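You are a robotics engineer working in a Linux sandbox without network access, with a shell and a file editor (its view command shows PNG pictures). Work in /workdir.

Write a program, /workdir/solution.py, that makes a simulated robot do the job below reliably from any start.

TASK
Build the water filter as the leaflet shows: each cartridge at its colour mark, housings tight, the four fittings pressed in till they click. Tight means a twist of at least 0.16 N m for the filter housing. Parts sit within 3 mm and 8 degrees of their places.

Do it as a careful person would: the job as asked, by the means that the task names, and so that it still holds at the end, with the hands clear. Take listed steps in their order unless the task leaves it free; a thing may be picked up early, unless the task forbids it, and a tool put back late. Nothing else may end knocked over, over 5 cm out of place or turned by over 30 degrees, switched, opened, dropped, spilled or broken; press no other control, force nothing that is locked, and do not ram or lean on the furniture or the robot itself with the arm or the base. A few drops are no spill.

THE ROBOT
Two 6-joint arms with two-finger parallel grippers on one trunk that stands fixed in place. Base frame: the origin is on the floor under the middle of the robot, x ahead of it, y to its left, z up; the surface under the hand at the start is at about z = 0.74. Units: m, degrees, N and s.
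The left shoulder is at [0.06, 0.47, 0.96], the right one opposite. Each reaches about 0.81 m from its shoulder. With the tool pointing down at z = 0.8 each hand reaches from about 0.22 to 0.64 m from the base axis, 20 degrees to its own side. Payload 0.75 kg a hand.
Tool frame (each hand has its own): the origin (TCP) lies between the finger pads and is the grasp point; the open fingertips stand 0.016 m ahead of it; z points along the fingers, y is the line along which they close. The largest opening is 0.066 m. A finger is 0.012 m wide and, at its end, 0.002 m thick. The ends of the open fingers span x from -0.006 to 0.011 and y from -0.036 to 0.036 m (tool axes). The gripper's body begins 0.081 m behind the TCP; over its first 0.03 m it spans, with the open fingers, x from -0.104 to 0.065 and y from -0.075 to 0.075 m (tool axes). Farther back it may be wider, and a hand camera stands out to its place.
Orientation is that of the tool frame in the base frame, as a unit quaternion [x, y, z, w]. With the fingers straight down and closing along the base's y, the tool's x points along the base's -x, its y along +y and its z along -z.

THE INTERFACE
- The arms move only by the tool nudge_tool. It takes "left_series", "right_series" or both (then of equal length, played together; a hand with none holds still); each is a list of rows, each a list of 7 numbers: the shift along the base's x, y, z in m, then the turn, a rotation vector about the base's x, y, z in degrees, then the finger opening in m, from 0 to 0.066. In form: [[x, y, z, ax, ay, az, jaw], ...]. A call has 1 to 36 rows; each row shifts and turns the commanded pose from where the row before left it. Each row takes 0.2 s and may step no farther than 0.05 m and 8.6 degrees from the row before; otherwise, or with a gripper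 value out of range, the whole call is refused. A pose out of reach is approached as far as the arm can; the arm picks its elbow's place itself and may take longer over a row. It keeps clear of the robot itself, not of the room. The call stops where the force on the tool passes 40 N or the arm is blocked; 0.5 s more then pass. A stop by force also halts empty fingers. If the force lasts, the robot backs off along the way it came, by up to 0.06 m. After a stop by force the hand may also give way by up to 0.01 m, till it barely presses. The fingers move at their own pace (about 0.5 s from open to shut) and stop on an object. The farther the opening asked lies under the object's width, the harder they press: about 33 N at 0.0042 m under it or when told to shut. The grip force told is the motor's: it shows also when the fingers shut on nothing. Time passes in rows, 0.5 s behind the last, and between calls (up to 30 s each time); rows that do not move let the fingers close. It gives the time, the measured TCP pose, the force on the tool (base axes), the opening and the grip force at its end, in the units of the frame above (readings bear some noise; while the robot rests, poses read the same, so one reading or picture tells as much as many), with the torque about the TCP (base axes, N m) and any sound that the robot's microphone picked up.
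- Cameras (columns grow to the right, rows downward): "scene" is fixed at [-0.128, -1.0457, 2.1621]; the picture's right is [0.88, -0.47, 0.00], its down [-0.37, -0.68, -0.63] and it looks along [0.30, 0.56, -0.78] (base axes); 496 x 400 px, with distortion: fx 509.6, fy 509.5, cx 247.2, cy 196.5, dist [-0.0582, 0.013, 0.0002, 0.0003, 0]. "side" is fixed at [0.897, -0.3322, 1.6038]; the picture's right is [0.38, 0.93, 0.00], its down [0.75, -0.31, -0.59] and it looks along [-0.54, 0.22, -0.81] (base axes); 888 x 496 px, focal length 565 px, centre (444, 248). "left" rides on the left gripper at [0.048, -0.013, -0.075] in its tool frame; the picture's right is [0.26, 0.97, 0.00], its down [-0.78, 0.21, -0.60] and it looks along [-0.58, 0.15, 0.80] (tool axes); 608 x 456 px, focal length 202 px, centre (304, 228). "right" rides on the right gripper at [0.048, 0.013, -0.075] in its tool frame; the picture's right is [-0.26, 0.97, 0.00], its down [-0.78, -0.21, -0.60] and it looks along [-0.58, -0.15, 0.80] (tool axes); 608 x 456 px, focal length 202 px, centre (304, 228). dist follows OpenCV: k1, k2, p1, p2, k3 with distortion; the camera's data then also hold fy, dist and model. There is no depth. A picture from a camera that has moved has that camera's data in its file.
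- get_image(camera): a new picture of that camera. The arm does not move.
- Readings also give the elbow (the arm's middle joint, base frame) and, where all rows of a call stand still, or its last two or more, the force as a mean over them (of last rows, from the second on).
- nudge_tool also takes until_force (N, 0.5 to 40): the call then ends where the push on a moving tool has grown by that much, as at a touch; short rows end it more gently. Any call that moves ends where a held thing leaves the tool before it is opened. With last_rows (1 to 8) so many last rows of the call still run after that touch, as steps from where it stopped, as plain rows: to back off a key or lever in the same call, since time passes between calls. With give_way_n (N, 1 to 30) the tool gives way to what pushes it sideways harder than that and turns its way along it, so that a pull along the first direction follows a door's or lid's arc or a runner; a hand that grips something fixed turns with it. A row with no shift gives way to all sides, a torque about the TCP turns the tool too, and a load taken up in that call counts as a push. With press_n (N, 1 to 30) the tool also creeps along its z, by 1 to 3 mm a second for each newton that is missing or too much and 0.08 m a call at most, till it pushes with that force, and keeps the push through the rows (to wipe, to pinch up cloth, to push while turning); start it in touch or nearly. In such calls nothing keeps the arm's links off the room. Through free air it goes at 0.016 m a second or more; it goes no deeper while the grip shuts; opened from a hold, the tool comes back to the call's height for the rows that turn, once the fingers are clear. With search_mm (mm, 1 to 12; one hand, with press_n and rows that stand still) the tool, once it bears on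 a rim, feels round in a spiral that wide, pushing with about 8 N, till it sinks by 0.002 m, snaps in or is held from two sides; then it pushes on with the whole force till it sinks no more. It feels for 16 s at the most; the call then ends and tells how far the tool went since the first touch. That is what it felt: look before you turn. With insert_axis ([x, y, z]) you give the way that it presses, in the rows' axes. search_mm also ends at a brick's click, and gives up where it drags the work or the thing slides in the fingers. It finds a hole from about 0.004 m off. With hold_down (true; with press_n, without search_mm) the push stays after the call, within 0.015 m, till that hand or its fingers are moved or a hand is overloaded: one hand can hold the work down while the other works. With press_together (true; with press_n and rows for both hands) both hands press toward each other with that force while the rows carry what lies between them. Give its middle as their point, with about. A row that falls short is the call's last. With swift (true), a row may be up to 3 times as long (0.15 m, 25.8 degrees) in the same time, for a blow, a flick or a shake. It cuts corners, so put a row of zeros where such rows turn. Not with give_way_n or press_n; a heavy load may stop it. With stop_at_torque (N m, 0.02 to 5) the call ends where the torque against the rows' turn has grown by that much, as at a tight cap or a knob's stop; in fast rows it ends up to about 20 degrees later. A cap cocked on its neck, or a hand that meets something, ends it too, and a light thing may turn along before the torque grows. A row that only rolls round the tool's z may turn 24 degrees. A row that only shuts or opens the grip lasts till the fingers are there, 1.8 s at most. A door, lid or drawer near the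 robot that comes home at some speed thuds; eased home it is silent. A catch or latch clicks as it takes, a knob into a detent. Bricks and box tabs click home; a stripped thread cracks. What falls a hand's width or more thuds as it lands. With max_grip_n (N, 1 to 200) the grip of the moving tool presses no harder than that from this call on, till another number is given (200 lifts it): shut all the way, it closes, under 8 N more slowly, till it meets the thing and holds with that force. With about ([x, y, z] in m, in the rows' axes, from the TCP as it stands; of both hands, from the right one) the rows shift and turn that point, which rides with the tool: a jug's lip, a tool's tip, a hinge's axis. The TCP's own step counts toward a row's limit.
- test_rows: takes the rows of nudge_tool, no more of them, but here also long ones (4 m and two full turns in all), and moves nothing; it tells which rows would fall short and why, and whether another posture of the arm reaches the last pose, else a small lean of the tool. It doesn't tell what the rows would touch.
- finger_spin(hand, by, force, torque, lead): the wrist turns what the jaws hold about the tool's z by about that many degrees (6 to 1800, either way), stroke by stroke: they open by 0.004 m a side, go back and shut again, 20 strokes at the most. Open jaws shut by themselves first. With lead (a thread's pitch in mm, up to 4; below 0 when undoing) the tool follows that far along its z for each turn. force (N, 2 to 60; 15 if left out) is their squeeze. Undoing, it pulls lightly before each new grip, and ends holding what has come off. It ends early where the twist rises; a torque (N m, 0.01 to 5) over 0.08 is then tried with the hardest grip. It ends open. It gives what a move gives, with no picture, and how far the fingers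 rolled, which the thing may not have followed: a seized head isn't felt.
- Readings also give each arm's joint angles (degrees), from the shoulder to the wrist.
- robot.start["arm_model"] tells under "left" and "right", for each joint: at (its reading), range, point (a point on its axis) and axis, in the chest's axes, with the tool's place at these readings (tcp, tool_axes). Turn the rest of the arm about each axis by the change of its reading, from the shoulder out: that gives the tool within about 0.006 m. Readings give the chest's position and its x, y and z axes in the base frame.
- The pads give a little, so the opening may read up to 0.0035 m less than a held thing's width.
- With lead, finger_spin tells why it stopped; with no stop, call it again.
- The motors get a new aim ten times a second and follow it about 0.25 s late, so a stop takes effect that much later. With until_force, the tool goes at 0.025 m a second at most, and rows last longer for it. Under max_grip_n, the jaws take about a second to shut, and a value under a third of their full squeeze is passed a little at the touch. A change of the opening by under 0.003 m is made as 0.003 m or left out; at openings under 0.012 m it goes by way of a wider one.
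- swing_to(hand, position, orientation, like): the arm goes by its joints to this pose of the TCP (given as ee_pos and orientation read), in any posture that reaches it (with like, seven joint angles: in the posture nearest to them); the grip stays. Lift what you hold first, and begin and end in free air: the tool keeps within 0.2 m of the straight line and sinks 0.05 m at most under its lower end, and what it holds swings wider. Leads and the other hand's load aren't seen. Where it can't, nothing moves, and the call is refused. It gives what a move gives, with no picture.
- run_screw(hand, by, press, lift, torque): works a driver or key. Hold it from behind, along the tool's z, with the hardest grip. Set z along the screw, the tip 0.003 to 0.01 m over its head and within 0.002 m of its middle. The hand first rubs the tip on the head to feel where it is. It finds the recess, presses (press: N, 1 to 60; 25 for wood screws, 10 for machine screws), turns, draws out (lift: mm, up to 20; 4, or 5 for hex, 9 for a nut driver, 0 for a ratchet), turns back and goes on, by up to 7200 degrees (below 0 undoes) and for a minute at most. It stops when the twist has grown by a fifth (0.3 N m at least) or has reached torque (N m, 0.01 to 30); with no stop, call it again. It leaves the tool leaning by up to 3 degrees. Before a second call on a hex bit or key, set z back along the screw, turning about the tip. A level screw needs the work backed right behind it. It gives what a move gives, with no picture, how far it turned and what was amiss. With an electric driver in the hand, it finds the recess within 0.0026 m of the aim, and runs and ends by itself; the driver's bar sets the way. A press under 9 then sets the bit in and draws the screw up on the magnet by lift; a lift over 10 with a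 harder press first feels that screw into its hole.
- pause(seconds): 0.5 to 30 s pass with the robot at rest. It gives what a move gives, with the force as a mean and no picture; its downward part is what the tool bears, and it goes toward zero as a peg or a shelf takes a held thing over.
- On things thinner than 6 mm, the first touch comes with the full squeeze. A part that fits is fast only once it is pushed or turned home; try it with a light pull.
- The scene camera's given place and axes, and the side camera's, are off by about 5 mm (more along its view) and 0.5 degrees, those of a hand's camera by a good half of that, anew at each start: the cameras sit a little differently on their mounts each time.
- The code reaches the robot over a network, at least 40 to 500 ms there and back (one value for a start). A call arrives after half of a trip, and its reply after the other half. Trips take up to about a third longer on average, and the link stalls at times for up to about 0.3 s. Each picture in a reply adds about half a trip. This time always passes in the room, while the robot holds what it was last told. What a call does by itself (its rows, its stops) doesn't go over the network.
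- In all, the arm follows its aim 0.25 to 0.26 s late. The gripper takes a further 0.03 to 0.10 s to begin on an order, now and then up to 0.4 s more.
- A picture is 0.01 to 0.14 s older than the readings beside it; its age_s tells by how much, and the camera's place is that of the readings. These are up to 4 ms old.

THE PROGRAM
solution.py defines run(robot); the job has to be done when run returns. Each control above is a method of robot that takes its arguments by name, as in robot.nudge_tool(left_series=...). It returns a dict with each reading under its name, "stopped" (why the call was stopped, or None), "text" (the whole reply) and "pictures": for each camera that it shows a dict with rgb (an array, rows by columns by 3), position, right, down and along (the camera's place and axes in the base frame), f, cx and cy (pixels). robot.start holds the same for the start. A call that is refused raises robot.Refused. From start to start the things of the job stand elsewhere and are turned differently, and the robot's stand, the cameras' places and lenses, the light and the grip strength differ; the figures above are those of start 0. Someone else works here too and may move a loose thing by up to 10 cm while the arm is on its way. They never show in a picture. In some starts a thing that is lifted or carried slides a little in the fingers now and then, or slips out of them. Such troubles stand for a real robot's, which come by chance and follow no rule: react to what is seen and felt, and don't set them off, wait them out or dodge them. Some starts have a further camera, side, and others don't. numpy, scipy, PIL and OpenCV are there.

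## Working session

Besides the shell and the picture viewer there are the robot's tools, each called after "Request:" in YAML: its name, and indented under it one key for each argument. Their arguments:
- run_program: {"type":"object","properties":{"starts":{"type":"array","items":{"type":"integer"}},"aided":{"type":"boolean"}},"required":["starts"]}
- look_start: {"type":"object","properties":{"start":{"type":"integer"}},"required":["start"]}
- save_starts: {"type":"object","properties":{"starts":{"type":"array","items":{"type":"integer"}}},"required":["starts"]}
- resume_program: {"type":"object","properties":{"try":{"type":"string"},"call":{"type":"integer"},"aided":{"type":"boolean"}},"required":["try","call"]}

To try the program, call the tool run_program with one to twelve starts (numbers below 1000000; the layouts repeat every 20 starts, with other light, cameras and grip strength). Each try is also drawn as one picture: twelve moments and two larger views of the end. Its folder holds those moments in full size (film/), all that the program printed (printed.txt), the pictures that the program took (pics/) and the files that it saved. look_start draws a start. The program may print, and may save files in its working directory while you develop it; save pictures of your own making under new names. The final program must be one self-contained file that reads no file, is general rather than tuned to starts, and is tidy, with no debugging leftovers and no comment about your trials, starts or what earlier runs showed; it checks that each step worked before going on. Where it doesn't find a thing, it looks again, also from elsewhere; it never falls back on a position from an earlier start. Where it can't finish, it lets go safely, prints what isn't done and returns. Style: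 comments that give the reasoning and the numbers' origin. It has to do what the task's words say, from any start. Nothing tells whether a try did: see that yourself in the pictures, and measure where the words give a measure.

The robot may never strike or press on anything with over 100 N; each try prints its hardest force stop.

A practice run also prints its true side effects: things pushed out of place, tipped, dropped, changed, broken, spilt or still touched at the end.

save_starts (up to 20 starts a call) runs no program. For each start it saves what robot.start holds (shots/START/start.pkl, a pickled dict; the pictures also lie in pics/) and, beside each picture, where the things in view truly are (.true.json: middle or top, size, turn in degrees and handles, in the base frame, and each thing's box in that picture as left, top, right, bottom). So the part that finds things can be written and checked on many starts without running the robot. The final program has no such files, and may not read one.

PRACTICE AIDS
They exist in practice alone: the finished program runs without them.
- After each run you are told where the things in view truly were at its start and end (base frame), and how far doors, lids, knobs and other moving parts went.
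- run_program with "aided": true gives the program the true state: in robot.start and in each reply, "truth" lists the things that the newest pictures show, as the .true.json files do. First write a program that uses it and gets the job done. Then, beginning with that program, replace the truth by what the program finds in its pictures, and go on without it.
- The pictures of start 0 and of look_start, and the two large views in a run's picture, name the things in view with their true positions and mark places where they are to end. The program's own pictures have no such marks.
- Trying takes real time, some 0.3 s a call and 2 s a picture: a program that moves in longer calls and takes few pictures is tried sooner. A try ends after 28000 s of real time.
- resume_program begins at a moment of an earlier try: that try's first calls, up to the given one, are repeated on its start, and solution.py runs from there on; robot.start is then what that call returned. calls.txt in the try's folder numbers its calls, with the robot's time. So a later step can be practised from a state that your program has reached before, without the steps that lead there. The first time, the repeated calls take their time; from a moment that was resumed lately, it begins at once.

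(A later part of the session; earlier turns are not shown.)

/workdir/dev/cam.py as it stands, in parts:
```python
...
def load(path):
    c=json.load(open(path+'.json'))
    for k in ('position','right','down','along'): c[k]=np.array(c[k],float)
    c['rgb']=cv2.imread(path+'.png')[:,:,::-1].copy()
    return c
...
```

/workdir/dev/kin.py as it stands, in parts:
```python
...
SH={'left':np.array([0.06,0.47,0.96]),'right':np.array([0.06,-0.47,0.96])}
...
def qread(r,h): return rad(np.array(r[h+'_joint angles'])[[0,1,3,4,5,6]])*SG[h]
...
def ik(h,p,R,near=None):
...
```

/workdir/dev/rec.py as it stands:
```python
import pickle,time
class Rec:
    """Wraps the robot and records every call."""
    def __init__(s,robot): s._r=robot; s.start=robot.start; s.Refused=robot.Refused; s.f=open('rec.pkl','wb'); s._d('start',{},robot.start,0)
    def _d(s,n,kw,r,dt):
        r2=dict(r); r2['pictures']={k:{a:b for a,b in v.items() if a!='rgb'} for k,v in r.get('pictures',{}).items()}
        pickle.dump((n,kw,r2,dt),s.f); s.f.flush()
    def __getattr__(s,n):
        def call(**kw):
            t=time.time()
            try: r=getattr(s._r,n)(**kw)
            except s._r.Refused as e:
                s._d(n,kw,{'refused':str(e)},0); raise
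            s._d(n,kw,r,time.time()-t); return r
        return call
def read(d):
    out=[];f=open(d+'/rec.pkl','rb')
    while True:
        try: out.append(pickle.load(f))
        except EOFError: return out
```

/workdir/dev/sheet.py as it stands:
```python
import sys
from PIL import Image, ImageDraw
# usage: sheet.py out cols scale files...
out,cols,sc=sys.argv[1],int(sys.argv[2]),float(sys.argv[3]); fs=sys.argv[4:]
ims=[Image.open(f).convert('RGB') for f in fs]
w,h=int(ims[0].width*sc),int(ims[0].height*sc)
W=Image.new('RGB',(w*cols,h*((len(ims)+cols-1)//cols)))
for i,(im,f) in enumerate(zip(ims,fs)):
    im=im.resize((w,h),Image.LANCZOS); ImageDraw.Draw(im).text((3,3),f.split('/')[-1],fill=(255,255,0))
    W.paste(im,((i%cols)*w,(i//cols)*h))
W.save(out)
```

Request:
run_program:
  starts: [0,3,7,1031]
  aided: true

```text
start 0: the program ran to its end; ended at 286 s after 190 calls; force stops 0; side effects: none; picture: runs/005_start0/film.png
truly, at the start (base frame, m): housing seal middle [0.321, -0.002, 0.765], turned -90.0 degrees; white sediment cartridge middle [0.425, 0.189, 0.793], turned 14.0 degrees; blue end plug middle [0.3, 0.262, 0.763], turned -130.0 degrees; housing seal middle [0.321, -0.09, 0.765], turned -90.0 degrees; black carbon cartridge middle [0.409, 0.321, 0.793], turned 151.0 degrees; blue end plug middle [0.364, 0.055, 0.763], turned -105.0 degrees; housing seal middle [0.321, -0.178, 0.765], turned -90.0 degrees; orange scale cartridge middle [0.431, 0.128, 0.793], turned -18.0 degrees; blue end plug middle [0.387, 0.249, 0.763], turned 130.0 degrees; filter housing middle [0.504, 0.13, 0.779], turned -89.0 degrees; filter housing middle [0.539, 0.252, 0.779], turned -1.0 degrees; filter housing middle [0.469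, -0.311, 0.779], turned 57.0 degrees; chrome spout middle [0.511, -0.43, 0.822], turned -90.0 degrees; black handwheel middle [0.386, -0.117, 0.761], turned -110.0 degrees; inlet elbow middle [0.326, -0.454, 0.759], turned 94.0 degrees; flow meter middle [0.367, -0.317, 0.769], turned 68.0 degrees
truly, at the end (base frame, m): housing seal middle [0.321, -0.002, 0.765], turned -90.0 degrees; white sediment cartridge middle [0.425, 0.189, 0.793], turned 14.0 degrees; blue end plug middle [0.3, 0.262, 0.763], turned -130.0 degrees; housing seal middle [0.321, -0.09, 0.765], turned -90.0 degrees; black carbon cartridge middle [0.409, 0.321, 0.793], turned 151.0 degrees; blue end plug middle [0.364, 0.055, 0.763], turned -105.0 degrees; housing seal middle [0.321, -0.178, 0.765], turned -90.0 degrees; orange scale cartridge middle [0.431, 0.128, 0.793], turned -18.0 degrees; blue end plug middle [0.387, 0.249, 0.763], turned 130.0 degrees; filter housing middle [0.504, 0.13, 0.779], turned -89.0 degrees; filter housing middle [0.539, 0.252, 0.779], turned -1.0 degrees; filter housing middle [0.469, -0.311, 0.779], turned 57.0 degrees; chrome spout middle [0.511, -0.43, 0.822], turned -90.0 degrees; black handwheel middle [0.386, -0.117, 0.761], turned -110.0 degrees; inlet elbow middle [0.326, -0.454, 0.759], turned 94.0 degrees; flow meter middle [0.367, -0.317, 0.769], turned 68.0 degrees
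real 393.9157395362854

start 3: the program ran to its end; ended at 267 s after 190 calls; force stops 0; side effects: none; picture: runs/005_start3/film.png
truly, at the start (base frame, m): housing seal middle [0.421, -0.002, 0.765], turned -90.0 degrees; white sediment cartridge middle [0.507, 0.183, 0.793], turned -52.0 degrees; blue end plug middle [0.445, 0.161, 0.763], turned 156.0 degrees; housing seal middle [0.421, -0.09, 0.765], turned -90.0 degrees; black carbon cartridge middle [0.528, 0.276, 0.793], turned 28.0 degrees; blue end plug middle [0.496, 0.043, 0.763], turned -154.0 degrees; housing seal middle [0.421, -0.178, 0.765], turned -90.0 degrees; orange scale cartridge middle [0.389, 0.122, 0.793], turned 115.0 degrees; blue end plug middle [0.399, 0.216, 0.763], turned 118.0 degrees; filter housing middle [0.611, 0.135, 0.8], turned -90.0 degrees; filter housing middle [0.612, 0.231, 0.779], turned 36.0 degrees; filter housing middle [0.722, -0.318, 0.768], turned 28.0 degrees; chrome spout middle [0.611, -0.43, 0.822], turned -90.0 degrees; black handwheel middle [0.559, -0.392, 0.761], turned -35.0 degrees; inlet elbow middle [0.504, -0.073, 0.759], turned -157.0 degrees; flow meter middle [0.482, -0.14, 0.769], turned -9.0 degrees
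truly, at the end (base frame, m): housing seal middle [0.421, -0.002, 0.765], turned -90.0 degrees; white sediment cartridge middle [0.507, 0.183, 0.793], turned -52.0 degrees; blue end plug middle [0.445, 0.161, 0.763], turned 156.0 degrees; housing seal middle [0.421, -0.09, 0.765], turned -90.0 degrees; black carbon cartridge middle [0.528, 0.276, 0.793], turned 28.0 degrees; blue end plug middle [0.496, 0.043, 0.763], turned -154.0 degrees; housing seal middle [0.421, -0.178, 0.765], turned -90.0 degrees; orange scale cartridge middle [0.389, 0.122, 0.793], turned 115.0 degrees; blue end plug middle [0.399, 0.216, 0.763], turned 118.0 degrees; filter housing middle [0.611, 0.135, 0.8], turned -90.0 degrees; filter housing middle [0.612, 0.231, 0.779], turned 36.0 degrees; filter housing middle [0.722, -0.318, 0.768], turned 28.0 degrees; chrome spout middle [0.611, -0.43, 0.822], turned -90.0 degrees; black handwheel middle [0.559, -0.392, 0.761], turned -35.0 degrees; inlet elbow middle [0.504, -0.073, 0.759], turned -157.0 degrees; flow meter middle [0.482, -0.14, 0.769], turned -9.0 degrees
real 370.4547281265259

start 7: the program ran to its end; ended at 247 s after 190 calls; force stops 0; side effects: none; picture: runs/005_start7/film.png
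truly, at the start (base frame, m): housing seal middle [0.321, 0.198, 0.765], turned -90.0 degrees; white sediment cartridge middle [0.408, 0.399, 0.793], turned -90.0 degrees; blue end plug middle [0.583, 0.327, 0.752], turned 172.0 degrees; housing seal middle [0.321, 0.11, 0.765], turned -90.0 degrees; black carbon cartridge middle [0.304, 0.468, 0.793], turned 36.0 degrees; blue end plug middle [0.348, 0.391, 0.763], turned -52.0 degrees; housing seal middle [0.321, 0.022, 0.765], turned -90.0 degrees; orange scale cartridge middle [0.408, 0.325, 0.793], turned -90.0 degrees; blue end plug middle [0.645, 0.385, 0.752], turned -83.0 degrees; filter housing middle [0.511, 0.335, 0.8], turned -90.0 degrees; filter housing middle [0.511, 0.435, 0.8], turned -90.0 degrees; filter housing middle [0.472, -0.124, 0.779], turned 38.0 degrees; chrome spout middle [0.511, -0.23, 0.822], turned -90.0 degrees; black handwheel middle [0.348, -0.269, 0.761], turned 15.0 degrees; inlet elbow middle [0.546, -0.193, 0.759], turned 1.0 degrees; flow meter middle [0.374, -0.215, 0.769], turned 96.0 degrees
truly, at the end (base frame, m): housing seal middle [0.321, 0.198, 0.765], turned -90.0 degrees; white sediment cartridge middle [0.408, 0.399, 0.793], turned -90.0 degrees; blue end plug middle [0.583, 0.327, 0.752], turned 172.0 degrees; housing seal middle [0.321, 0.11, 0.765], turned -90.0 degrees; black carbon cartridge middle [0.304, 0.468, 0.793], turned 36.0 degrees; blue end plug middle [0.348, 0.391, 0.763], turned -52.0 degrees; housing seal middle [0.321, 0.022, 0.765], turned -90.0 degrees; orange scale cartridge middle [0.408, 0.325, 0.793], turned -90.0 degrees; blue end plug middle [0.645, 0.385, 0.752], turned -83.0 degrees; filter housing middle [0.511, 0.335, 0.8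], turned -90.0 degrees; filter housing middle [0.511, 0.435, 0.8], turned -90.0 degrees; filter housing middle [0.472, -0.124, 0.779], turned 38.0 degrees; chrome spout middle [0.511, -0.23, 0.822], turned -90.0 degrees; black handwheel middle [0.348, -0.269, 0.761], turned 15.0 degrees; inlet elbow middle [0.546, -0.193, 0.759], turned 1.0 degrees; flow meter middle [0.374, -0.215, 0.769], turned 96.0 degrees
real 356.5288231372833

start 1031: the program ran to its end; ended at 260 s after 190 calls; force stops 0; side effects: none; picture: runs/005_start1031/film.png
truly, at the start (base frame, m): housing seal middle [0.421, 0.048, 0.765], turned -90.0 degrees; white sediment cartridge middle [0.547, 0.268, 0.793], turned 172.0 degrees; blue end plug middle [0.499, 0.075, 0.763], turned 106.0 degrees; housing seal middle [0.421, -0.04, 0.765], turned -90.0 degrees; black carbon cartridge middle [0.526, 0.368, 0.793], turned -79.0 degrees; blue end plug middle [0.504, 0.185, 0.763], turned 175.0 degrees; housing seal middle [0.421, -0.128, 0.765], turned -90.0 degrees; orange scale cartridge middle [0.443, 0.124, 0.793], turned -133.0 degrees; blue end plug middle [0.549, 0.185, 0.763], turned 90.0 degrees; filter housing middle [0.64, 0.205, 0.779], turned 31.0 degrees; filter housing middle [0.611, 0.285, 0.8], turned -90.0 degrees; filter housing middle [0.666, -0.31, 0.777], turned -144.0 degrees; chrome spout middle [0.611, -0.38, 0.822], turned -90.0 degrees; black handwheel middle [0.513, -0.305, 0.761], turned -105.0 degrees; inlet elbow middle [0.414, -0.363, 0.759], turned 90.0 degrees; flow meter middle [0.383, -0.191, 0.769], turned -129.0 degrees
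truly, at the end (base frame, m): housing seal middle [0.421, 0.048, 0.765], turned -90.0 degrees; white sediment cartridge middle [0.547, 0.268, 0.793], turned 172.0 degrees; blue end plug middle [0.499, 0.075, 0.763], turned 106.0 degrees; housing seal middle [0.421, -0.04, 0.765], turned -90.0 degrees; black carbon cartridge middle [0.526, 0.368, 0.793], turned -79.0 degrees; blue end plug middle [0.504, 0.185, 0.763], turned 175.0 degrees; housing seal middle [0.421, -0.128, 0.765], turned -90.0 degrees; orange scale cartridge middle [0.443, 0.124, 0.793], turned -133.0 degrees; blue end plug middle [0.549, 0.185, 0.763], turned 90.0 degrees; filter housing middle [0.64, 0.205, 0.779], turned 31.0 degrees; filter housing middle [0.611, 0.285, 0.8], turned -90.0 degrees; filter housing middle [0.666, -0.31, 0.777], turned -144.0 degrees; chrome spout middle [0.611, -0.38, 0.822], turned -90.0 degrees; black handwheel middle [0.513, -0.305, 0.761], turned -105.0 degrees; inlet elbow middle [0.414, -0.363, 0.759], turned 90.0 degrees; flow meter middle [0.383, -0.191, 0.769], turned -129.0 degrees
real 391.69052505493164
```

```bash
cd /workdir; for d in runs/005*; do stat -c '%y %n' $d/solution.py $d/rec.pkl; done; grep '^right' runs/005_start0/log.txt | tail -38 | head -25 | cut -c1-200; python3 -c "
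import sys;sys.path.insert(0,'dev')
import rec,numpy as np
L=rec.read('runs/005_start0')
t=0;X=[]
for n,kw,r,dt in L:
    if n=='nudge_tool': X.append((r['time']-t,dt,len(list(kw.values())[0])))
    t=r.get('time',t)
X=np.array(X);print(np.polyfit(X[:,0],X[:,1],1),np.polyfit(X[:,2],X[:,1],1),np.mean([dt for n,kw,r,dt in L if n=='get_image']))
print([r for n,kw,r,dt in L if n=='get_image'][0].keys(),[r for n,kw,r,dt in L if n=='get_image'][0]['pictures'])
"; df -h /workdir | tail -1; du -sh runs/005_start0
```

```text
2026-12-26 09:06:42.461267891 +0000 runs/005_start0/solution.py
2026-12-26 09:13:17.378986024 +0000 runs/005_start0/rec.pkl
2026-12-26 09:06:43.539783463 +0000 runs/005_start1031/solution.py
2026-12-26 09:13:16.212521244 +0000 runs/005_start1031/rec.pkl
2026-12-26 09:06:41.646969333 +0000 runs/005_start3/solution.py
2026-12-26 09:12:53.208804110 +0000 runs/005_start3/rec.pkl
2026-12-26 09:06:42.744481444 +0000 runs/005_start7/solution.py
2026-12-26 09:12:40.335488063 +0000 runs/005_start7/rec.pkl
right t=236.4 cmd [ 0.5  -0.09  0.95] err mm [ -3.1   1.2 -18.3] deg [-1.   1.7  0.8] F [4.5, 3.1, -2.1] T [-0.05, 0.09, 0.01] w 0.066 0.1 q [41.1, 26.8, 0.0, 83.0, 0.2, 37.1, 0.3] 
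right t=237.5 cmd [ 0.5   -0.09   0.954] err mm [ -3.5   0.3 -19.9] deg [-1.   1.7  0.6] F [2.9, 1.3, -1.5] T [0.02, -0.04, 0.06] w 0.066 0.1 q [41.1, 26.5, 0.0, 83.0, -0.1, 37.4, 0.5] 
right t=238.7 cmd [ 0.5   -0.09   0.958] err mm [ -4.5  -0.6 -23.3] deg [-1.4  1.8  0.7] F [0.3, -0.4, -3.8] T [0.01, -0.02, 0.02] w 0.066 0.0 q [41.1, 26.4, 0.0, 82.9, -0.1, 38.1, 0.5] 
right t=239.9 cmd [ 0.5   -0.09   0.962] err mm [ -4.1  -0.4 -23.9] deg [-1.4  1.9  0.7] F [1.2, -0.5, -2.5] T [0.05, -0.05, 0.04] w 0.066 0.1 q [41.1, 26.3, 0.0, 82.4, -0.1, 38.7, 0.5] 
right t=241.0 cmd [ 0.5   -0.09   0.966] err mm [ -4.5  -0.4 -23.6] deg [-1.4  1.8  0.7] F [0.0, 0.1, -3.3] T [0.03, 0.0, 0.01] w 0.066 0.0 q [41.1, 25.9, 0.0, 82.2, -0.1, 39.3, 0.5] 
right t=242.2 cmd [ 0.5  -0.09  0.97] err mm [ -3.9  -0.1 -22.7] deg [-1.4  1.8  0.7] F [-0.7, 0.2, -2.6] T [0.08, -0.05, 0.03] w 0.066 0.0 q [41.1, 25.8, 0.0, 81.5, -0.1, 40.1, 0.5] 
right t=243.3 cmd [ 0.5   -0.09   0.966] err mm [ -2.9   0.6 -17.5] deg [-1.   1.7  0.6] F [0.9, 1.4, -0.8] T [-0.05, 0.04, 0.02] w 0.066 0.1 q [41.1, 25.7, 0.0, 81.4, -0.1, 39.8, 0.5] 
right t=244.4 cmd [ 0.5   -0.09   0.962] err mm [ -1.4   1.8 -12. ] deg [-0.6  1.   0.7] F [2.3, 3.0, -1.4] T [0.0, 0.03, 0.04] w 0.066 0.0 q [41.1, 25.7, 0.0, 81.4, -0.1, 39.1, 0.5] 
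right t=245.5 cmd [ 0.5   -0.09   0.958] err mm [-0.6  2.3 -8. ] deg [-0.4  0.7  0.7] F [3.2, 3.0, 0.4] T [-0.06, 0.05, 0.06] w 0.066 0.0 q [41.1, 25.7, 0.0, 81.7, -0.1, 38.5, 0.6] 
right t=246.7 cmd [ 0.5   -0.09   0.954] err mm [-0.8  2.1 -6.3] deg [-0.2  0.6  0.6] F [3.4, 1.5, 1.2] T [-0.04, 0.07, 0.0] w 0.066 0.1 q [41.1, 25.7, 0.0, 82.2, -0.1, 37.8, 0.6] 
right t=247.8 cmd [ 0.5  -0.09  0.95] err mm [-0.4  2.4 -3. ] deg [-0.   0.4  0.5] F [2.0, 1.9, 2.0] T [-0.02, 0.05, 0.01] w 0.066 0.0 q [41.1, 25.7, 0.0, 82.5, -0.1, 37.2, 0.6] 
right t=248.9 cmd [ 0.5   -0.09   0.946] err mm [-1.4  1.4 -2.2] deg [-0.   0.4  0.5] F [0.9, 2.3, 1.2] T [-0.04, 0.04, 0.03] w 0.066 0.1 q [41.0, 25.7, 0.0, 83.2, -0.1, 36.5, 0.6] 
right t=250.0 cmd [ 0.5  -0.09  0.95] err mm [-2.4  0.6 -7.5] deg [-0.3  0.7  0.6] F [-0.8, -0.8, -0.4] T [0.03, -0.07, 0.06] w 0.066 0.1 q [41.0, 25.7, 0.0, 83.2, -0.1, 36.9, 0.6] 
right t=251.1 cmd [ 0.504 -0.09   0.95 ] err mm [-5.9  0.4 -7.7] deg [-0.3  0.8  0.5] F [-5.4, -4.0, -1.2] T [0.05, -0.05, -0.01] w 0.066 0.0 q [41.0, 25.8, 0.0, 83.0, 0.0, 37.1, 0.5] 
right t=252.2 cmd [ 0.508 -0.09   0.95 ] err mm [-5.6  0.6 -7.5] deg [-0.3  0.8  0.5] F [-5.1, -3.9, 0.1] T [0.03, -0.05, -0.01] w 0.066 0.1 q [40.6, 26.4, 0.0, 81.9, 0.3, 37.6, 0.0] 
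right t=253.4 cmd [ 0.512 -0.09   0.95 ] err mm [-4.9  0.7 -7.5] deg [-0.3  0.8  0.5] F [-5.5, -3.9, -1.2] T [0.06, -0.04, -0.03] w 0.066 0.1 q [40.3, 27.1, 0.0, 80.8, 0.6, 37.9, -0.5] 
right t=254.5 cmd [ 0.516 -0.09   0.95 ] err mm [-5.1  0.6 -7.8] deg [-0.2  0.8  0.5] F [-4.8, -4.0, -0.9] T [0.04, -0.02, 0.0] w 0.066 0.0 q [40.0, 27.7, 0.0, 79.9, 1.0, 38.3, -1.0] 
right t=255.6 cmd [ 0.52 -0.09  0.95] err mm [-5.   0.2 -7.6] deg [-0.2  0.9  0.5] F [-6.1, -4.5, -0.3] T [0.03, -0.04, -0.04] w 0.066 0.1 q [39.6, 28.2, 0.0, 78.9, 1.3, 38.8, -1.5] 
right t=256.7 cmd [ 0.516 -0.09   0.95 ] err mm [-0.5  0.1 -7.4] deg [-0.3  0.8  0.5] F [2.0, 1.7, 0.7] T [-0.07, 0.08, 0.05] w 0.066 0.1 q [39.6, 28.2, 0.0, 78.9, 1.1, 38.7, -1.5] 
right t=257.9 cmd [ 0.512 -0.09   0.95 ] err mm [  0.7  -0.1 -12.4] deg [-0.5  1.   0.4] F [5.1, 3.6, 0.8] T [-0.07, 0.05, 0.03] w 0.066 0.0 q [39.8, 28.2, 0.0, 79.8, 0.8, 38.1, -1.0] 
right t=259.0 cmd [ 0.508 -0.09   0.95 ] err mm [  1.1  -0.4 -16.1] deg [-0.8  1.3  0.4] F [6.2, 3.9, -0.1] T [-0.07, 0.03, 0.04] w 0.066 0.1 q [40.1, 28.1, 0.0, 80.6, 0.5, 37.9, -0.6] 
right t=260.1 cmd [ 0.504 -0.09   0.95 ] err mm [  1.4  -0.7 -14.9] deg [-0.8  1.3  0.4] F [5.7, 4.8, -1.3] T [-0.07, 0.05, 0.05] w 0.066 0.0 q [40.3, 27.4, 0.0, 81.5, 0.3, 37.6, -0.2] 
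right t=261.2 cmd [ 0.5  -0.09  0.95] err mm [  1.4  -1.2 -14.7] deg [-0.8  1.3  0.4] F [5.4, 4.7, 0.2] T [-0.03, 0.04, 0.04] w 0.066 0.0 q [40.6, 26.8, 0.0, 82.5, 0.0, 37.2, 0.3] 
right t=262.3 cmd [ 0.496 -0.09   0.95 ] err mm [  1.4  -1.6 -16. ] deg [-0.8  1.3  0.4] F [5.4, 4.1, 0.2] T [-0.09, 0.06, 0.03] w 0.066 0.1 q [40.9, 26.2, 0.0, 83.7, -0.2, 36.6, 0.8] 
right t=263.4 cmd [ 0.5  -0.09  0.95] err mm [ -2.9  -1.4 -15.9] deg [-0.7  1.3  0.3] F [0.4, 1.7, -1.0] T [0.04, -0.01, -0.06] w 0.066 0.0 q [40.9, 26.2, 0.0, 83.7, -0.1, 36.6, 0.8] 
[0.91107578 0.35144523] [0.22307995 1.24087237] 1.6284839235819304
dict_keys(['stopped', 'text', 'taken', 'truth', 'pictures']) {'left': {'position': array([0.3102, 0.0647, 1.0781]), 'right': array([ 0.0878,  0.9961, -0.0048]), 'down': array([ 0.8061, -0.0683,  0.5878]), 'along': array([ 0.5852, -0.0554, -0.809 ]), 'f': 202.5, 'cx': 304.0, 'cy': 228.0, 'age_s': 0.114}}
/dev/vda        252G  1.7G   80G   3% /
29M	runs/005_start0
```

```bash
cd /workdir; cat > dev/fric.py <<'E'
import sys;sys.path.insert(0,'dev')
import rec,numpy as np
from kin import *
np.set_printoptions(precision=2,suppress=True,linewidth=200)
for d in sys.argv[1:]:
  L=rec.read(d)
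  for h in SH:
    r=L[0][2]; p=np.array(r[h+'_ee_pos']);R=Rot.from_quat(r[h+'_orientation']).as_matrix();qc=qread(r,h);qm=qc.copy();X=[]
    for n,kw,r,dt in L[1:]:
        if n=='nudge_tool' and h+'_series' in kw:
            for row in kw[h+'_series']:
                p=p+row[:3];R=Rot.from_rotvec(row[3:6],degrees=True).as_matrix()@R
                q=ik(h,p,R,qc)
                if np.any(row[:6]): dq=q-qc
                qc=q
            qn=qread(r,h); X.append(np.degrees([qn-qc,dq,qn-qm,qc])); qm=qn
    X=np.array(X)
    print(d,h)
    for j in range(6):
        up=(X[:,1,j]>0.05)&(X[:,2,j]>0.15);dn=(X[:,1,j]<-0.05)&(X[:,2,j]<-0.15); big=np.abs(X[:,1,j])>0.8
        print(' j%d'%j,*['%s %.2f±%.2f'%(nm,X[m,0,j].mean(),X[m,0,j].std()) for nm,m in (('up',up&~big),('dn',dn&~big),('UP',up&big),('DN',dn&big)) if m.any()],sep=' | ')
E
python3 dev/fric.py runs/005_start0 runs/005_start7 runs/005_start1031
```

```text
runs/005_start0 left
 j0 | up 0.25±0.13 | dn 0.86±0.09 | UP 0.30±0.40 | DN 0.40±0.19
 j1 | up -0.33±0.04 | dn 1.07±0.33 | UP -0.41±0.47 | DN 0.63±0.57
 j2 | up -0.64±0.08 | dn 0.44±0.32 | UP -0.39±0.55 | DN 0.58±0.77
 j3 | up -2.77±0.25 | dn -2.50±0.45 | UP -2.07±0.57 | DN -1.22±1.43
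 j4 | up 0.77±0.08 | dn 1.02±0.07 | UP 1.11±2.21 | DN 0.32±0.90
 j5 | up 2.28±0.17 | dn 2.58±0.79 | UP 1.35±0.98 | DN 1.56±2.16
runs/005_start0 right
 j0 | up -0.25±0.18 | dn 0.19±0.06 | UP -0.28±0.32 | DN 0.01±0.37
 j1 | up 0.15±0.25 | dn 1.76±0.06 | UP -0.01±0.55 | DN 0.99±0.34
 j2 | up -0.31±0.10 | dn 0.79±0.12 | UP -0.29±0.26 | DN 0.78±0.75
 j3 | up 0.64±0.27 | dn 0.94±0.07 | UP 0.77±0.98 | DN 1.11±0.73
 j4 | up -0.24±0.15 | dn 0.06±0.21 | UP 0.21±0.97 | DN 0.34±0.42
 j5 | up -1.20±0.16 | dn -0.64±0.04 | UP -0.94±1.16 | DN -0.53±0.72
runs/005_start7 left
 j0 | up 0.29±0.17 | dn 0.84±0.24 | UP 0.42±0.45 | DN 0.62±0.29
 j1 | up -0.32±0.30 | dn 1.09±0.21 | UP -0.58±0.33 | DN 0.93±0.66
 j2 | up 0.39±0.20 | dn 1.07±0.60 | UP -0.00±0.58 | DN 1.56±0.61
 j3 | up -2.07±0.60 | dn -1.87±0.43 | UP -1.28±0.45 | DN -1.13±1.06
 j4 | up 0.26±0.91 | dn 0.35±0.65 | UP -0.42±0.64 | DN 0.32±0.55
 j5 | up 1.93±0.14 | dn 2.40±0.43 | UP 1.09±0.90 | DN 1.44±0.93
runs/005_start7 right
 j0 | up -0.73±0.16 | dn -0.20±0.16 | UP -0.43±0.22 | DN -0.29±0.20
 j1 | up 0.46±0.52 | dn 1.68±0.20 | UP 0.53±0.52 | DN 1.26±0.34
 j2 | up -1.30±1.15 | dn 0.21±0.17 | UP -0.93±0.57 | DN -0.07±0.89
 j3 | up 1.77±0.46 | dn 1.96±0.51 | UP 1.32±0.83 | DN 1.69±0.68
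 j4 | up 0.12±0.09 | dn 0.44±0.16 | UP 0.83±1.13 | DN 1.07±1.61
 j5 | up -2.19±0.69 | dn -1.81±0.15 | UP -1.49±1.83 | DN -0.57±0.83
runs/005_start1031 left
 j0 | up 0.44±0.29 | dn 0.90±0.34 | UP 0.67±0.65 | DN 0.54±0.32
 j1 | up 0.53±2.09 | dn 1.11±0.15 | UP 0.54±1.13 | DN 0.96±0.37
 j2 | up -0.42±0.79 | dn 0.87±0.21 | UP -0.17±0.50 | DN -1.14±3.18
 j3 | up -2.23±1.34 | dn -2.22±0.58 | UP -1.88±0.92 | DN -1.33±0.32
 j4 | up 1.23±1.72 | dn 0.92±0.10 | UP 1.26±1.74 | DN 2.30±2.12
 j5 | up 3.04±0.12 | dn 3.52±0.93 | UP 0.52±1.02 | DN 2.62±1.42
runs/005_start1031 right
 j0 | up -0.64±0.14 | dn -0.01±0.13 | UP -0.49±0.24 | DN -0.05±0.14
 j1 | up -0.20±0.07 | dn 1.41±0.10 | UP 0.44±1.01 | DN 1.27±0.77
 j2 | up -0.56±1.11 | dn 0.48±0.36 | UP -0.43±0.59 | DN 0.26±1.72
 j3 | up 1.31±0.70 | dn 1.22±0.72 | UP 0.60±0.65 | DN 0.97±0.30
 j4 | up -0.29±0.11 | dn 0.39±1.07 | UP 0.94±1.73 | DN 0.79±1.26
 j5 | up -1.55±0.40 | dn -1.03±0.07 | UP -1.35±1.19 | DN -0.61±0.60
```

```bash
cd /workdir; python3 dev/sheet.py pics/a.png 5 0.6 $(ls runs/005_start0/pics/*right.png | tail -n +2 | head -25)
```

```text
(no output)
```

View /workdir/pics/a.png

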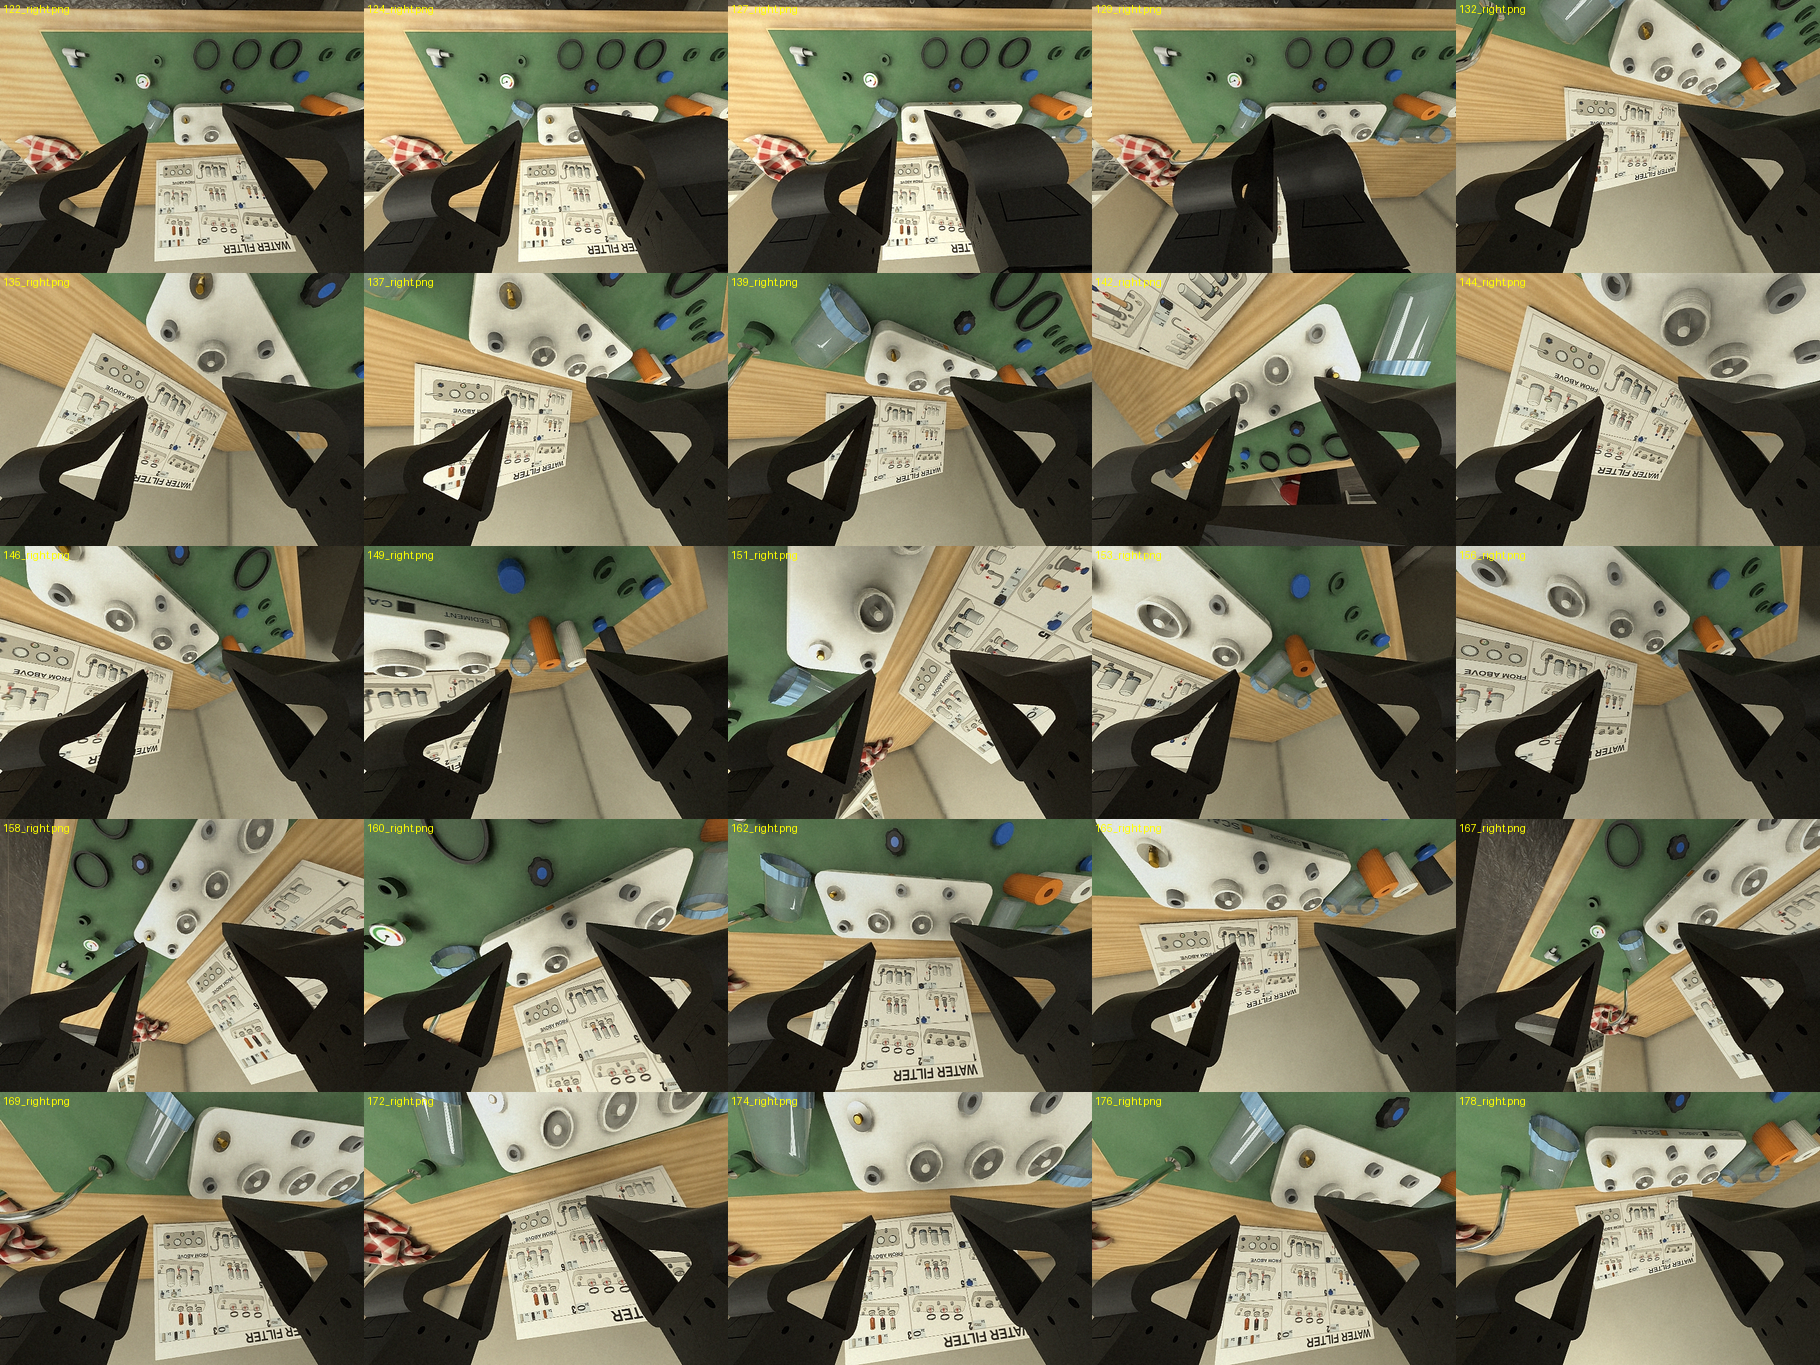

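```bash
cd /workdir; cat > dev/zoom.py <<'E'
import sys,cv2,numpy as np
# usage: zoom.py out cols  file x0 y0 x1 y1 scale  ...
out,cols=sys.argv[1],int(sys.argv[2]);a=sys.argv[3:];T=[]
for i in range(0,len(a),6):
    f=a[i];x0,y0,x1,y1=map(int,a[i+1:i+5]);s=float(a[i+5])
    im=cv2.resize(cv2.imread(f)[y0:y1,x0:x1],None,fx=s,fy=s,interpolation=cv2.INTER_CUBIC)
    g=50 if s<4 else 20
    for x in range((x0//g+1)*g,x1,g): X=int((x-x0+.5)*s); cv2.line(im,(X,0),(X,8),(0,255,255)); cv2.putText(im,str(x),(X-10,20),0,0.35,(0,255,255))
    for y in range((y0//g+1)*g,y1,g): Y=int((y-y0+.5)*s); cv2.line(im,(0,Y),(8,Y),(0,255,255)); cv2.putText(im,str(y),(10,Y+4),0,0.35,(0,255,255))
    T.append(im)
H=max(t.shape[0] for t in T);W=max(t.shape[1] for t in T)
O=np.zeros((H*((len(T)+cols-1)//cols),W*cols,3),np.uint8)
for i,t in enumerate(T): O[(i//cols)*H:(i//cols)*H+t.shape[0],(i%cols)*W:(i%cols)*W+t.shape[1]]=t
cv2.imwrite(out,O)
E
d=runs/005_start0/pics; python3 dev/zoom.py pics/a.png 1 $d/174_right.png 120 0 608 190 3 $d/165_right.png 0 0 488 190 3
```

```text
(no output)
```

View /workdir/pics/a.png

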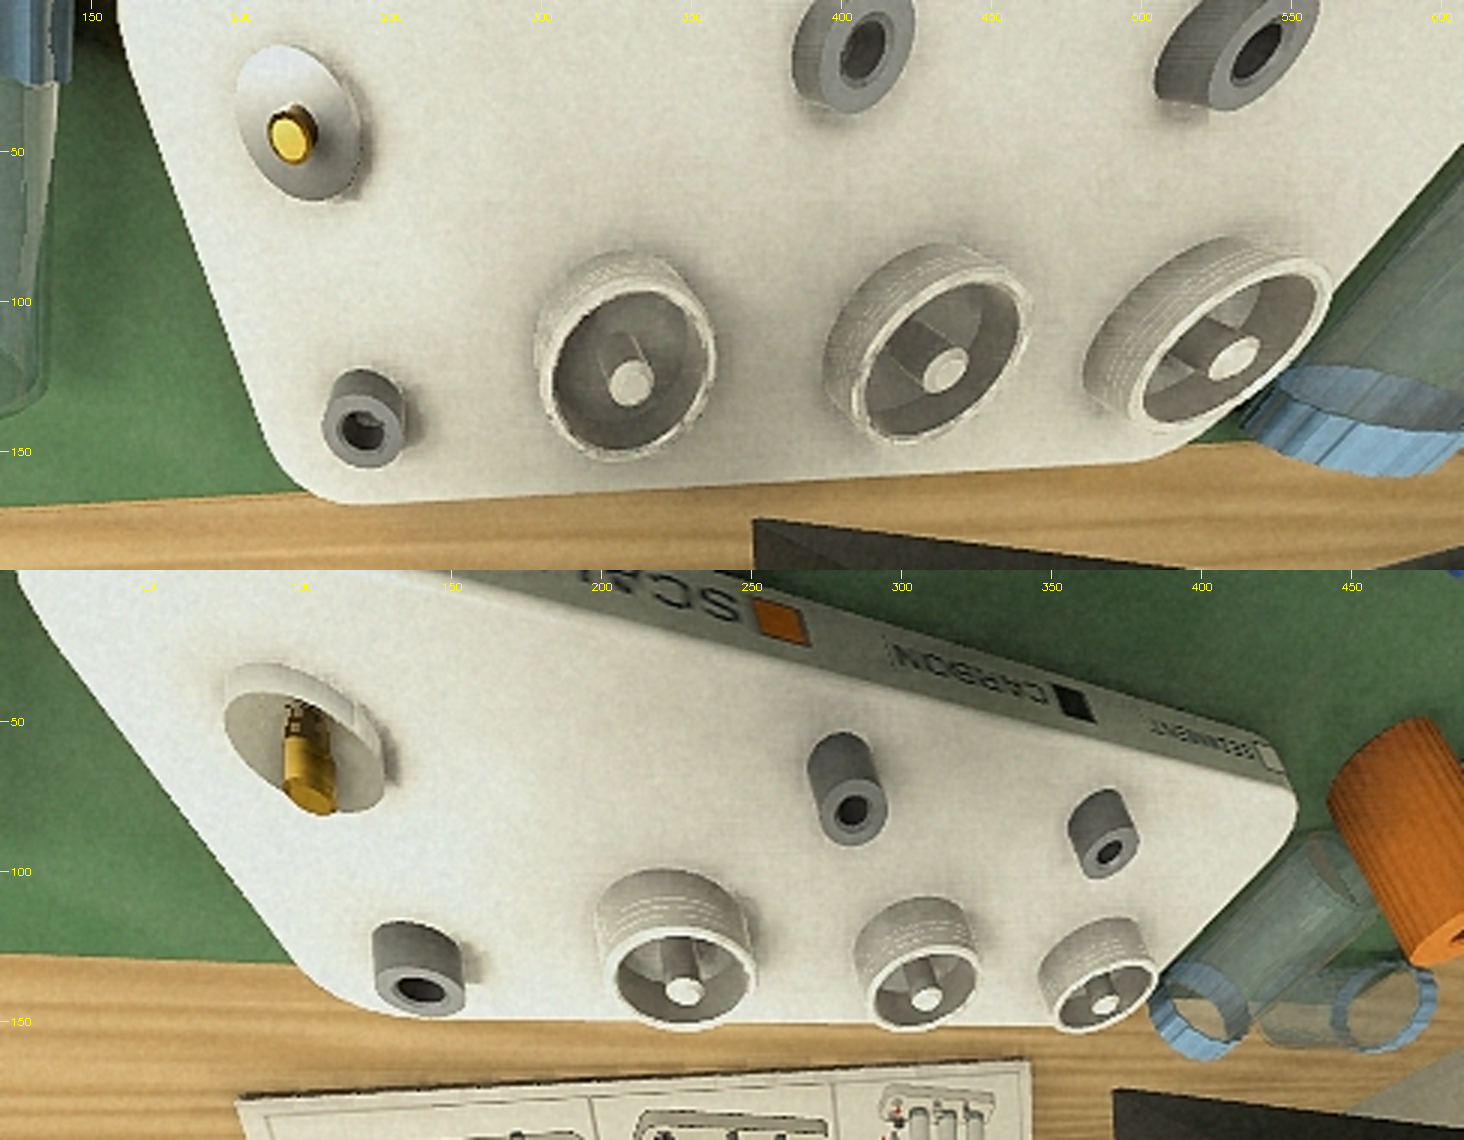

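```bash
cd /workdir; cat > dev/edge.py <<'E'
import numpy as np, cv2
from scipy.spatial.transform import Rotation as Rot
from scipy.ndimage import gaussian_filter1d, maximum_filter1d
def unit(v): return v/np.maximum(np.linalg.norm(v,axis=-1,keepdims=True),1e-12)
def expm(v): return cv2.Rodrigues(np.asarray(v,float))[0]
def logm(R): return Rot.from_matrix(R).as_rotvec()
class View:
    def __init__(s,pic):
        s.rgb=pic['rgb']; s.C=np.array(pic['position'],float)
        u,_,v=np.linalg.svd(np.array([pic['right'],pic['down'],pic['along']]).T); s.R=u@v
        s.f=np.array([pic['f'],pic.get('fy',pic['f'])]); s.c=np.array([pic['cx'],pic['cy']])+PIX
        s.k=np.array(pic.get('dist',np.zeros(5)),float); s.h,s.w=s.rgb.shape[:2]
        s.img=s.rgb.astype(np.float32)/255
    def project(s,P):
        Q=(P-s.C)@s.R; z=Q[...,2]; n=Q[...,:2]/np.maximum(z,1e-3)[...,None]
        if s.k.any():
            r=np.minimum((n*n).sum(-1,keepdims=True),2); n=n*(1+r*(s.k[0]+r*s.k[1]))
        return n*s.f+s.c
    def inside(s,uv,m=2): return (uv[...,0]>m)&(uv[...,0]<s.w-1-m)&(uv[...,1]>m)&(uv[...,1]<s.h-1-m)
    def move(s,d): s.C=s.C+d[:3]; s.R=expm(d[3:])@s.R
PIX=-0.5
def lines(v,P,T,O):
    """image points, outward normals, and d(normal displacement)/dP"""
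    uv=v.project(P); e=1e-4
    D=np.stack([(v.project(P+e*a)-uv)/e for a in np.eye(3)],-1)
    t=unit(np.einsum('nij,nj->ni',D,T)); n=np.c_[-t[:,1],t[:,0]]
    G=np.einsum('ni,nij->nj',n,D); sg=np.where((G*O).sum(1)<0,-1,1)[:,None]
    return uv,n*sg,G*sg
def profiles(img,uv,n,L,step=0.5):
    s=np.arange(-L,L+step/2,step); t=np.c_[-n[:,1],n[:,0]]; out=0
    for o in (-1,0,1):
        xy=(uv[:,None]+s[None,:,None]*n[:,None]+o*t[:,None]).astype(np.float32)
        out=out+cv2.remap(img,xy[...,0],xy[...,1],cv2.INTER_LINEAR,borderMode=cv2.BORDER_REPLICATE)
    return s,out/3
def peaks(s,g,thr,K=4):
    """the K strongest sub-pixel maxima of each row: places and strengths 0..1"""
    m=(g[:,1:-1]>g[:,:-2])&(g[:,1:-1]>=g[:,2:]); val=np.where(m,g[:,1:-1],0)
    i=np.argsort(-val,axis=1)[:,:K]; r=np.arange(len(g))[:,None]
    a,b,c=g[r,i],g[r,i+1],g[r,i+2]
    pos=s[i+1]+(s[1]-s[0])*np.clip(0.5*(a-c)/np.minimum(a-2*b+c,-1e-9),-1,1)
    w=np.clip(val[r,i]/thr[:,None]-0.3,0,1)*(val[r,i]/np.maximum(val.max(1,keepdims=True),1e-9))**0.5
    return pos,w
def solve(pos,w,J,x0,S,sig,rng=None,n=0):
    """x with pos ~ J x, prior N(x0,S)"""
    Si=np.linalg.inv(S); starts=[x0*0]
    if n:
        X=x0+rng.standard_normal((n,len(x0)))@np.linalg.cholesky(S).T
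        sub=slice(None,None,max(1,len(J)//150))
        sc=(w[sub][None]*np.exp(-0.5*(((X@J[sub].T)[:,:,None]-pos[sub][None])/sig[0])**2)).max(2).sum(1)
        starts+=list(X[np.argsort(-sc)[:6]])
    best=None
    for x in starts:
        for sg in sig:
            for it in range(2):
                r=pos-(J@x)[:,None]; p=w*np.exp(-0.5*(r/sg)**2); W=p/(p.sum(1,keepdims=True)+0.15)
                a=W.sum(1)/sg**2; H=(J*a[:,None]).T@J
                x=np.linalg.solve(H+Si,J.T@((W*pos).sum(1)/sg**2)+Si@x0)
        sc=p.max(1).sum()-0.5*(x-x0)@Si@(x-x0)
        if best is None or sc>best[0]: best=(sc,x,H,W)
    return best
E
cat > dev/geo.py <<'E'
import sys;sys.path.insert(0,'/workdir/dev')
from edge import *
import json,cam
Z=np.array([0,0,1.])
G0=dict(bx0=-0.042,bx1=0.248,by0=-0.415,by1=0.42,mx0=0.107,mx1=0.227,my0=-0.16,my1=0.17,mr=0.02,mz=0.781,
 nx=0.18,ny=0.038,pitch=0.088,nr=0.0205,nz=0.798,nro=0.0235,gr=0.006,gz=0.802,
 s1x=0.121,s1y=0.082,s2x=0.121,s2y=-0.006,sz=0.796,sr=0.009,sh=0.004,s3x=0.194,s3y=-0.125,s3z=0.796,s3r=0.011,s3h=0.0055,
 wx=0.133,wy=-0.125,wz=0.799,wr=0.004,dr=0.013,dz=0.786,sero=0.028,seri=0.024)
def circle(c,r,n):
    a=(np.arange(n)+.5)/n*2*np.pi; o=np.c_[np.cos(a),np.sin(a),0*a]; return np.array(c)+r*o,np.cross(Z,o),o
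def rrect(x0,x1,y0,y1,r,z,ns,nc):
    P,O=[],[]
    cs=[(x1-r,y1-r),(x0+r,y1-r),(x0+r,y0+r),(x1-r,y0+r)]
    for k in range(4):
        a=(k+(np.arange(nc)+.5)/max(nc,1))*np.pi/2; o=np.c_[np.cos(a),np.sin(a),0*a]; P.append(np.array([*cs[k],z])+r*o);O.append(o)
        a=(k+1)*np.pi/2;o=np.array([np.cos(a),np.sin(a),0]); n=ns[k%2]; f=((np.arange(n)+.5)/n)[:,None]
        P.append(np.array([*cs[k],z])*(1-f)+np.array([*cs[(k+1)%4],z])*f+r*o);O.append(np.tile(o,(n,1)))
    P=np.vstack(P);O=np.vstack(O);return P,np.cross(Z,O),O
def model(g):
    E=[]
    def add(name,e,w,thr,side=0): n=len(e[0]);E.append((*e,np.tile(w,(n,1)),np.full(n,thr),np.full(n,side),np.array([name]*n)))
    lum=np.ones(3)/3
    add('board',rrect(g['bx0'],g['bx1'],g['by0'],g['by1'],0,0.751,(24,70),0),[1,-0.5,-0.3],0.04)
    add('top',rrect(g['mx0'],g['mx1'],g['my0'],g['my1'],g['mr'],g['mz'],(16,50),6),[-.3,0,-.7],0.05)
    for k in (-1,0,1):
        add('neck',circle([g['nx'],g['ny']+k*g['pitch'],g['nz']],g['nr'],20),lum,0.03)
        add('spig',circle([g['nx'],g['ny']+k*g['pitch'],g['gz']],g['gr'],8),-lum,0.03)
        add('neckb',circle([g['nx'],g['ny']+k*g['pitch'],g['mz']],g['nro'],16),lum,0.03,1)
        add('seal',circle([0,k*0.088,0.769],g['sero'],24),[0,1,0],0.02,-1)
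    for x,y,z,r,h in (('s1x','s1y','sz','sr','sh'),('s2x','s2y','sz','sr','sh'),('s3x','s3y','s3z','s3r','s3h')):
        add('hole',circle([g[x],g[y],g[z]],g[h],10),lum,0.03)
        add('sock',circle([g[x],g[y],g[z]],g[r],14),lum,0.03,-1)
        add('sockb',circle([g[x],g[y],g['mz']],g[r],14),lum,0.03,1)
    add('spin',circle([g['wx'],g['wy'],g['wz']],g['wr'],10),[-.5,0,1],0.03,-1)
    add('spin',circle([g['wx'],g['wy'],g['dz']],g['wr'],10),[-.5,0,1],0.03,1)
    return [np.concatenate(x) for x in zip(*E)]
def measure(v,M,off,L,mask=None):
    P,T,O,w,thr,side,name=M; P=P+off
    face=(unit(v.C-P)*O).sum(1)
    ok=((P-v.C)@v.R[:,2]>0.02)&v.inside(v.project(P),3)&((side==0)|(side*face>0.05))
    I=np.nonzero(ok)[0]
    uv,n,G=lines(v,P[I],T[I],O[I]); s,pr=profiles(v.img,uv,n,L)
    g=gaussian_filter1d(np.einsum('nsc,nc->ns',pr,w[I]),1.5,axis=1,order=1)*2
    if mask is not None: g=g*(profiles(mask,uv,n,L)[1]<0.01)
    pos,wt=peaks(s,g,thr[I]); J=-np.c_[G,np.cross(P[I]-v.C,G)]
    return I,pos,wt,J,G
def fingermask(v):
    d=(cv2.GaussianBlur(v.img,(0,0),1).max(2)<0.27).astype(np.uint8)&((v.img[...,1]-v.img[...,0])<0.04)
    d=cv2.morphologyEx(d.astype(np.uint8),cv2.MORPH_OPEN,np.ones((5,5)))
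    n,lab=cv2.connectedComponents(d); keep=np.unique(lab[-40:]); m=np.isin(lab,keep[keep>0])
    return cv2.dilate(m.astype(np.uint8),np.ones((7,7))).astype(np.float32)
def fit(v,M,off,sp,sa,mask,stages,rng):
    C0,R0=v.C.copy(),v.R.copy(); S=np.diag([sp**2]*3+[np.radians(sa)**2]*3)
    for L,sig,n in stages:
        I,pos,wt,J,G=measure(v,M,off,L,mask)
        if len(I)<10: return 0
        sc,x,H,W=solve(pos,wt,J,np.r_[C0-v.C,logm(R0@v.R.T)],S,sig,rng,n); v.move(x)
    v.H=H
    return sc
def draw(v,M,off,s=2,box=None):
    im=cv2.resize(v.rgb[:,:,::-1],None,fx=s,fy=s,interpolation=cv2.INTER_CUBIC); P=M[0]+off
    face=(unit(v.C-P)*M[2]).sum(1); ok=((M[5]==0)|(M[5]*face>0.05))&((P-v.C)@v.R[:,2]>0.02)
    for u in v.project(P[ok]): 
        if abs(u).max()<2000: cv2.circle(im,(int((u[0]+.5)*s),int((u[1]+.5)*s)),1,(0,0,255),-1)
    return im
def offset(s):
    T={tuple(o['centre']) for c in ('scene','side','left','right') for o in json.load(open(f'/workdir/shots/{s}/pics/000_{c}.true.json'))['things'] if o['name']=='housing seal'}
    return np.mean(list(T),0)*[1,1,0]
E
python3 -c "
import sys;sys.path.insert(0,'dev')
from geo import *
rng=np.random.default_rng(0);M=model(G0);O=[]
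for s,c in ((0,'side'),(10,'side')):
    v=View(cam.load(f'shots/{s}/pics/000_{c}')); print(fit(v,M,offset(s),0.005,0.5,None,[(8,(3,2,1),500),(4,(1.5,1),0)],rng)); O.append(draw(v,M,offset(s),3)[480:1400,600:2200])
cv2.imwrite('pics/a.png',O[0])
"
```

```text
291.14413941446344
280.00501849770836
```

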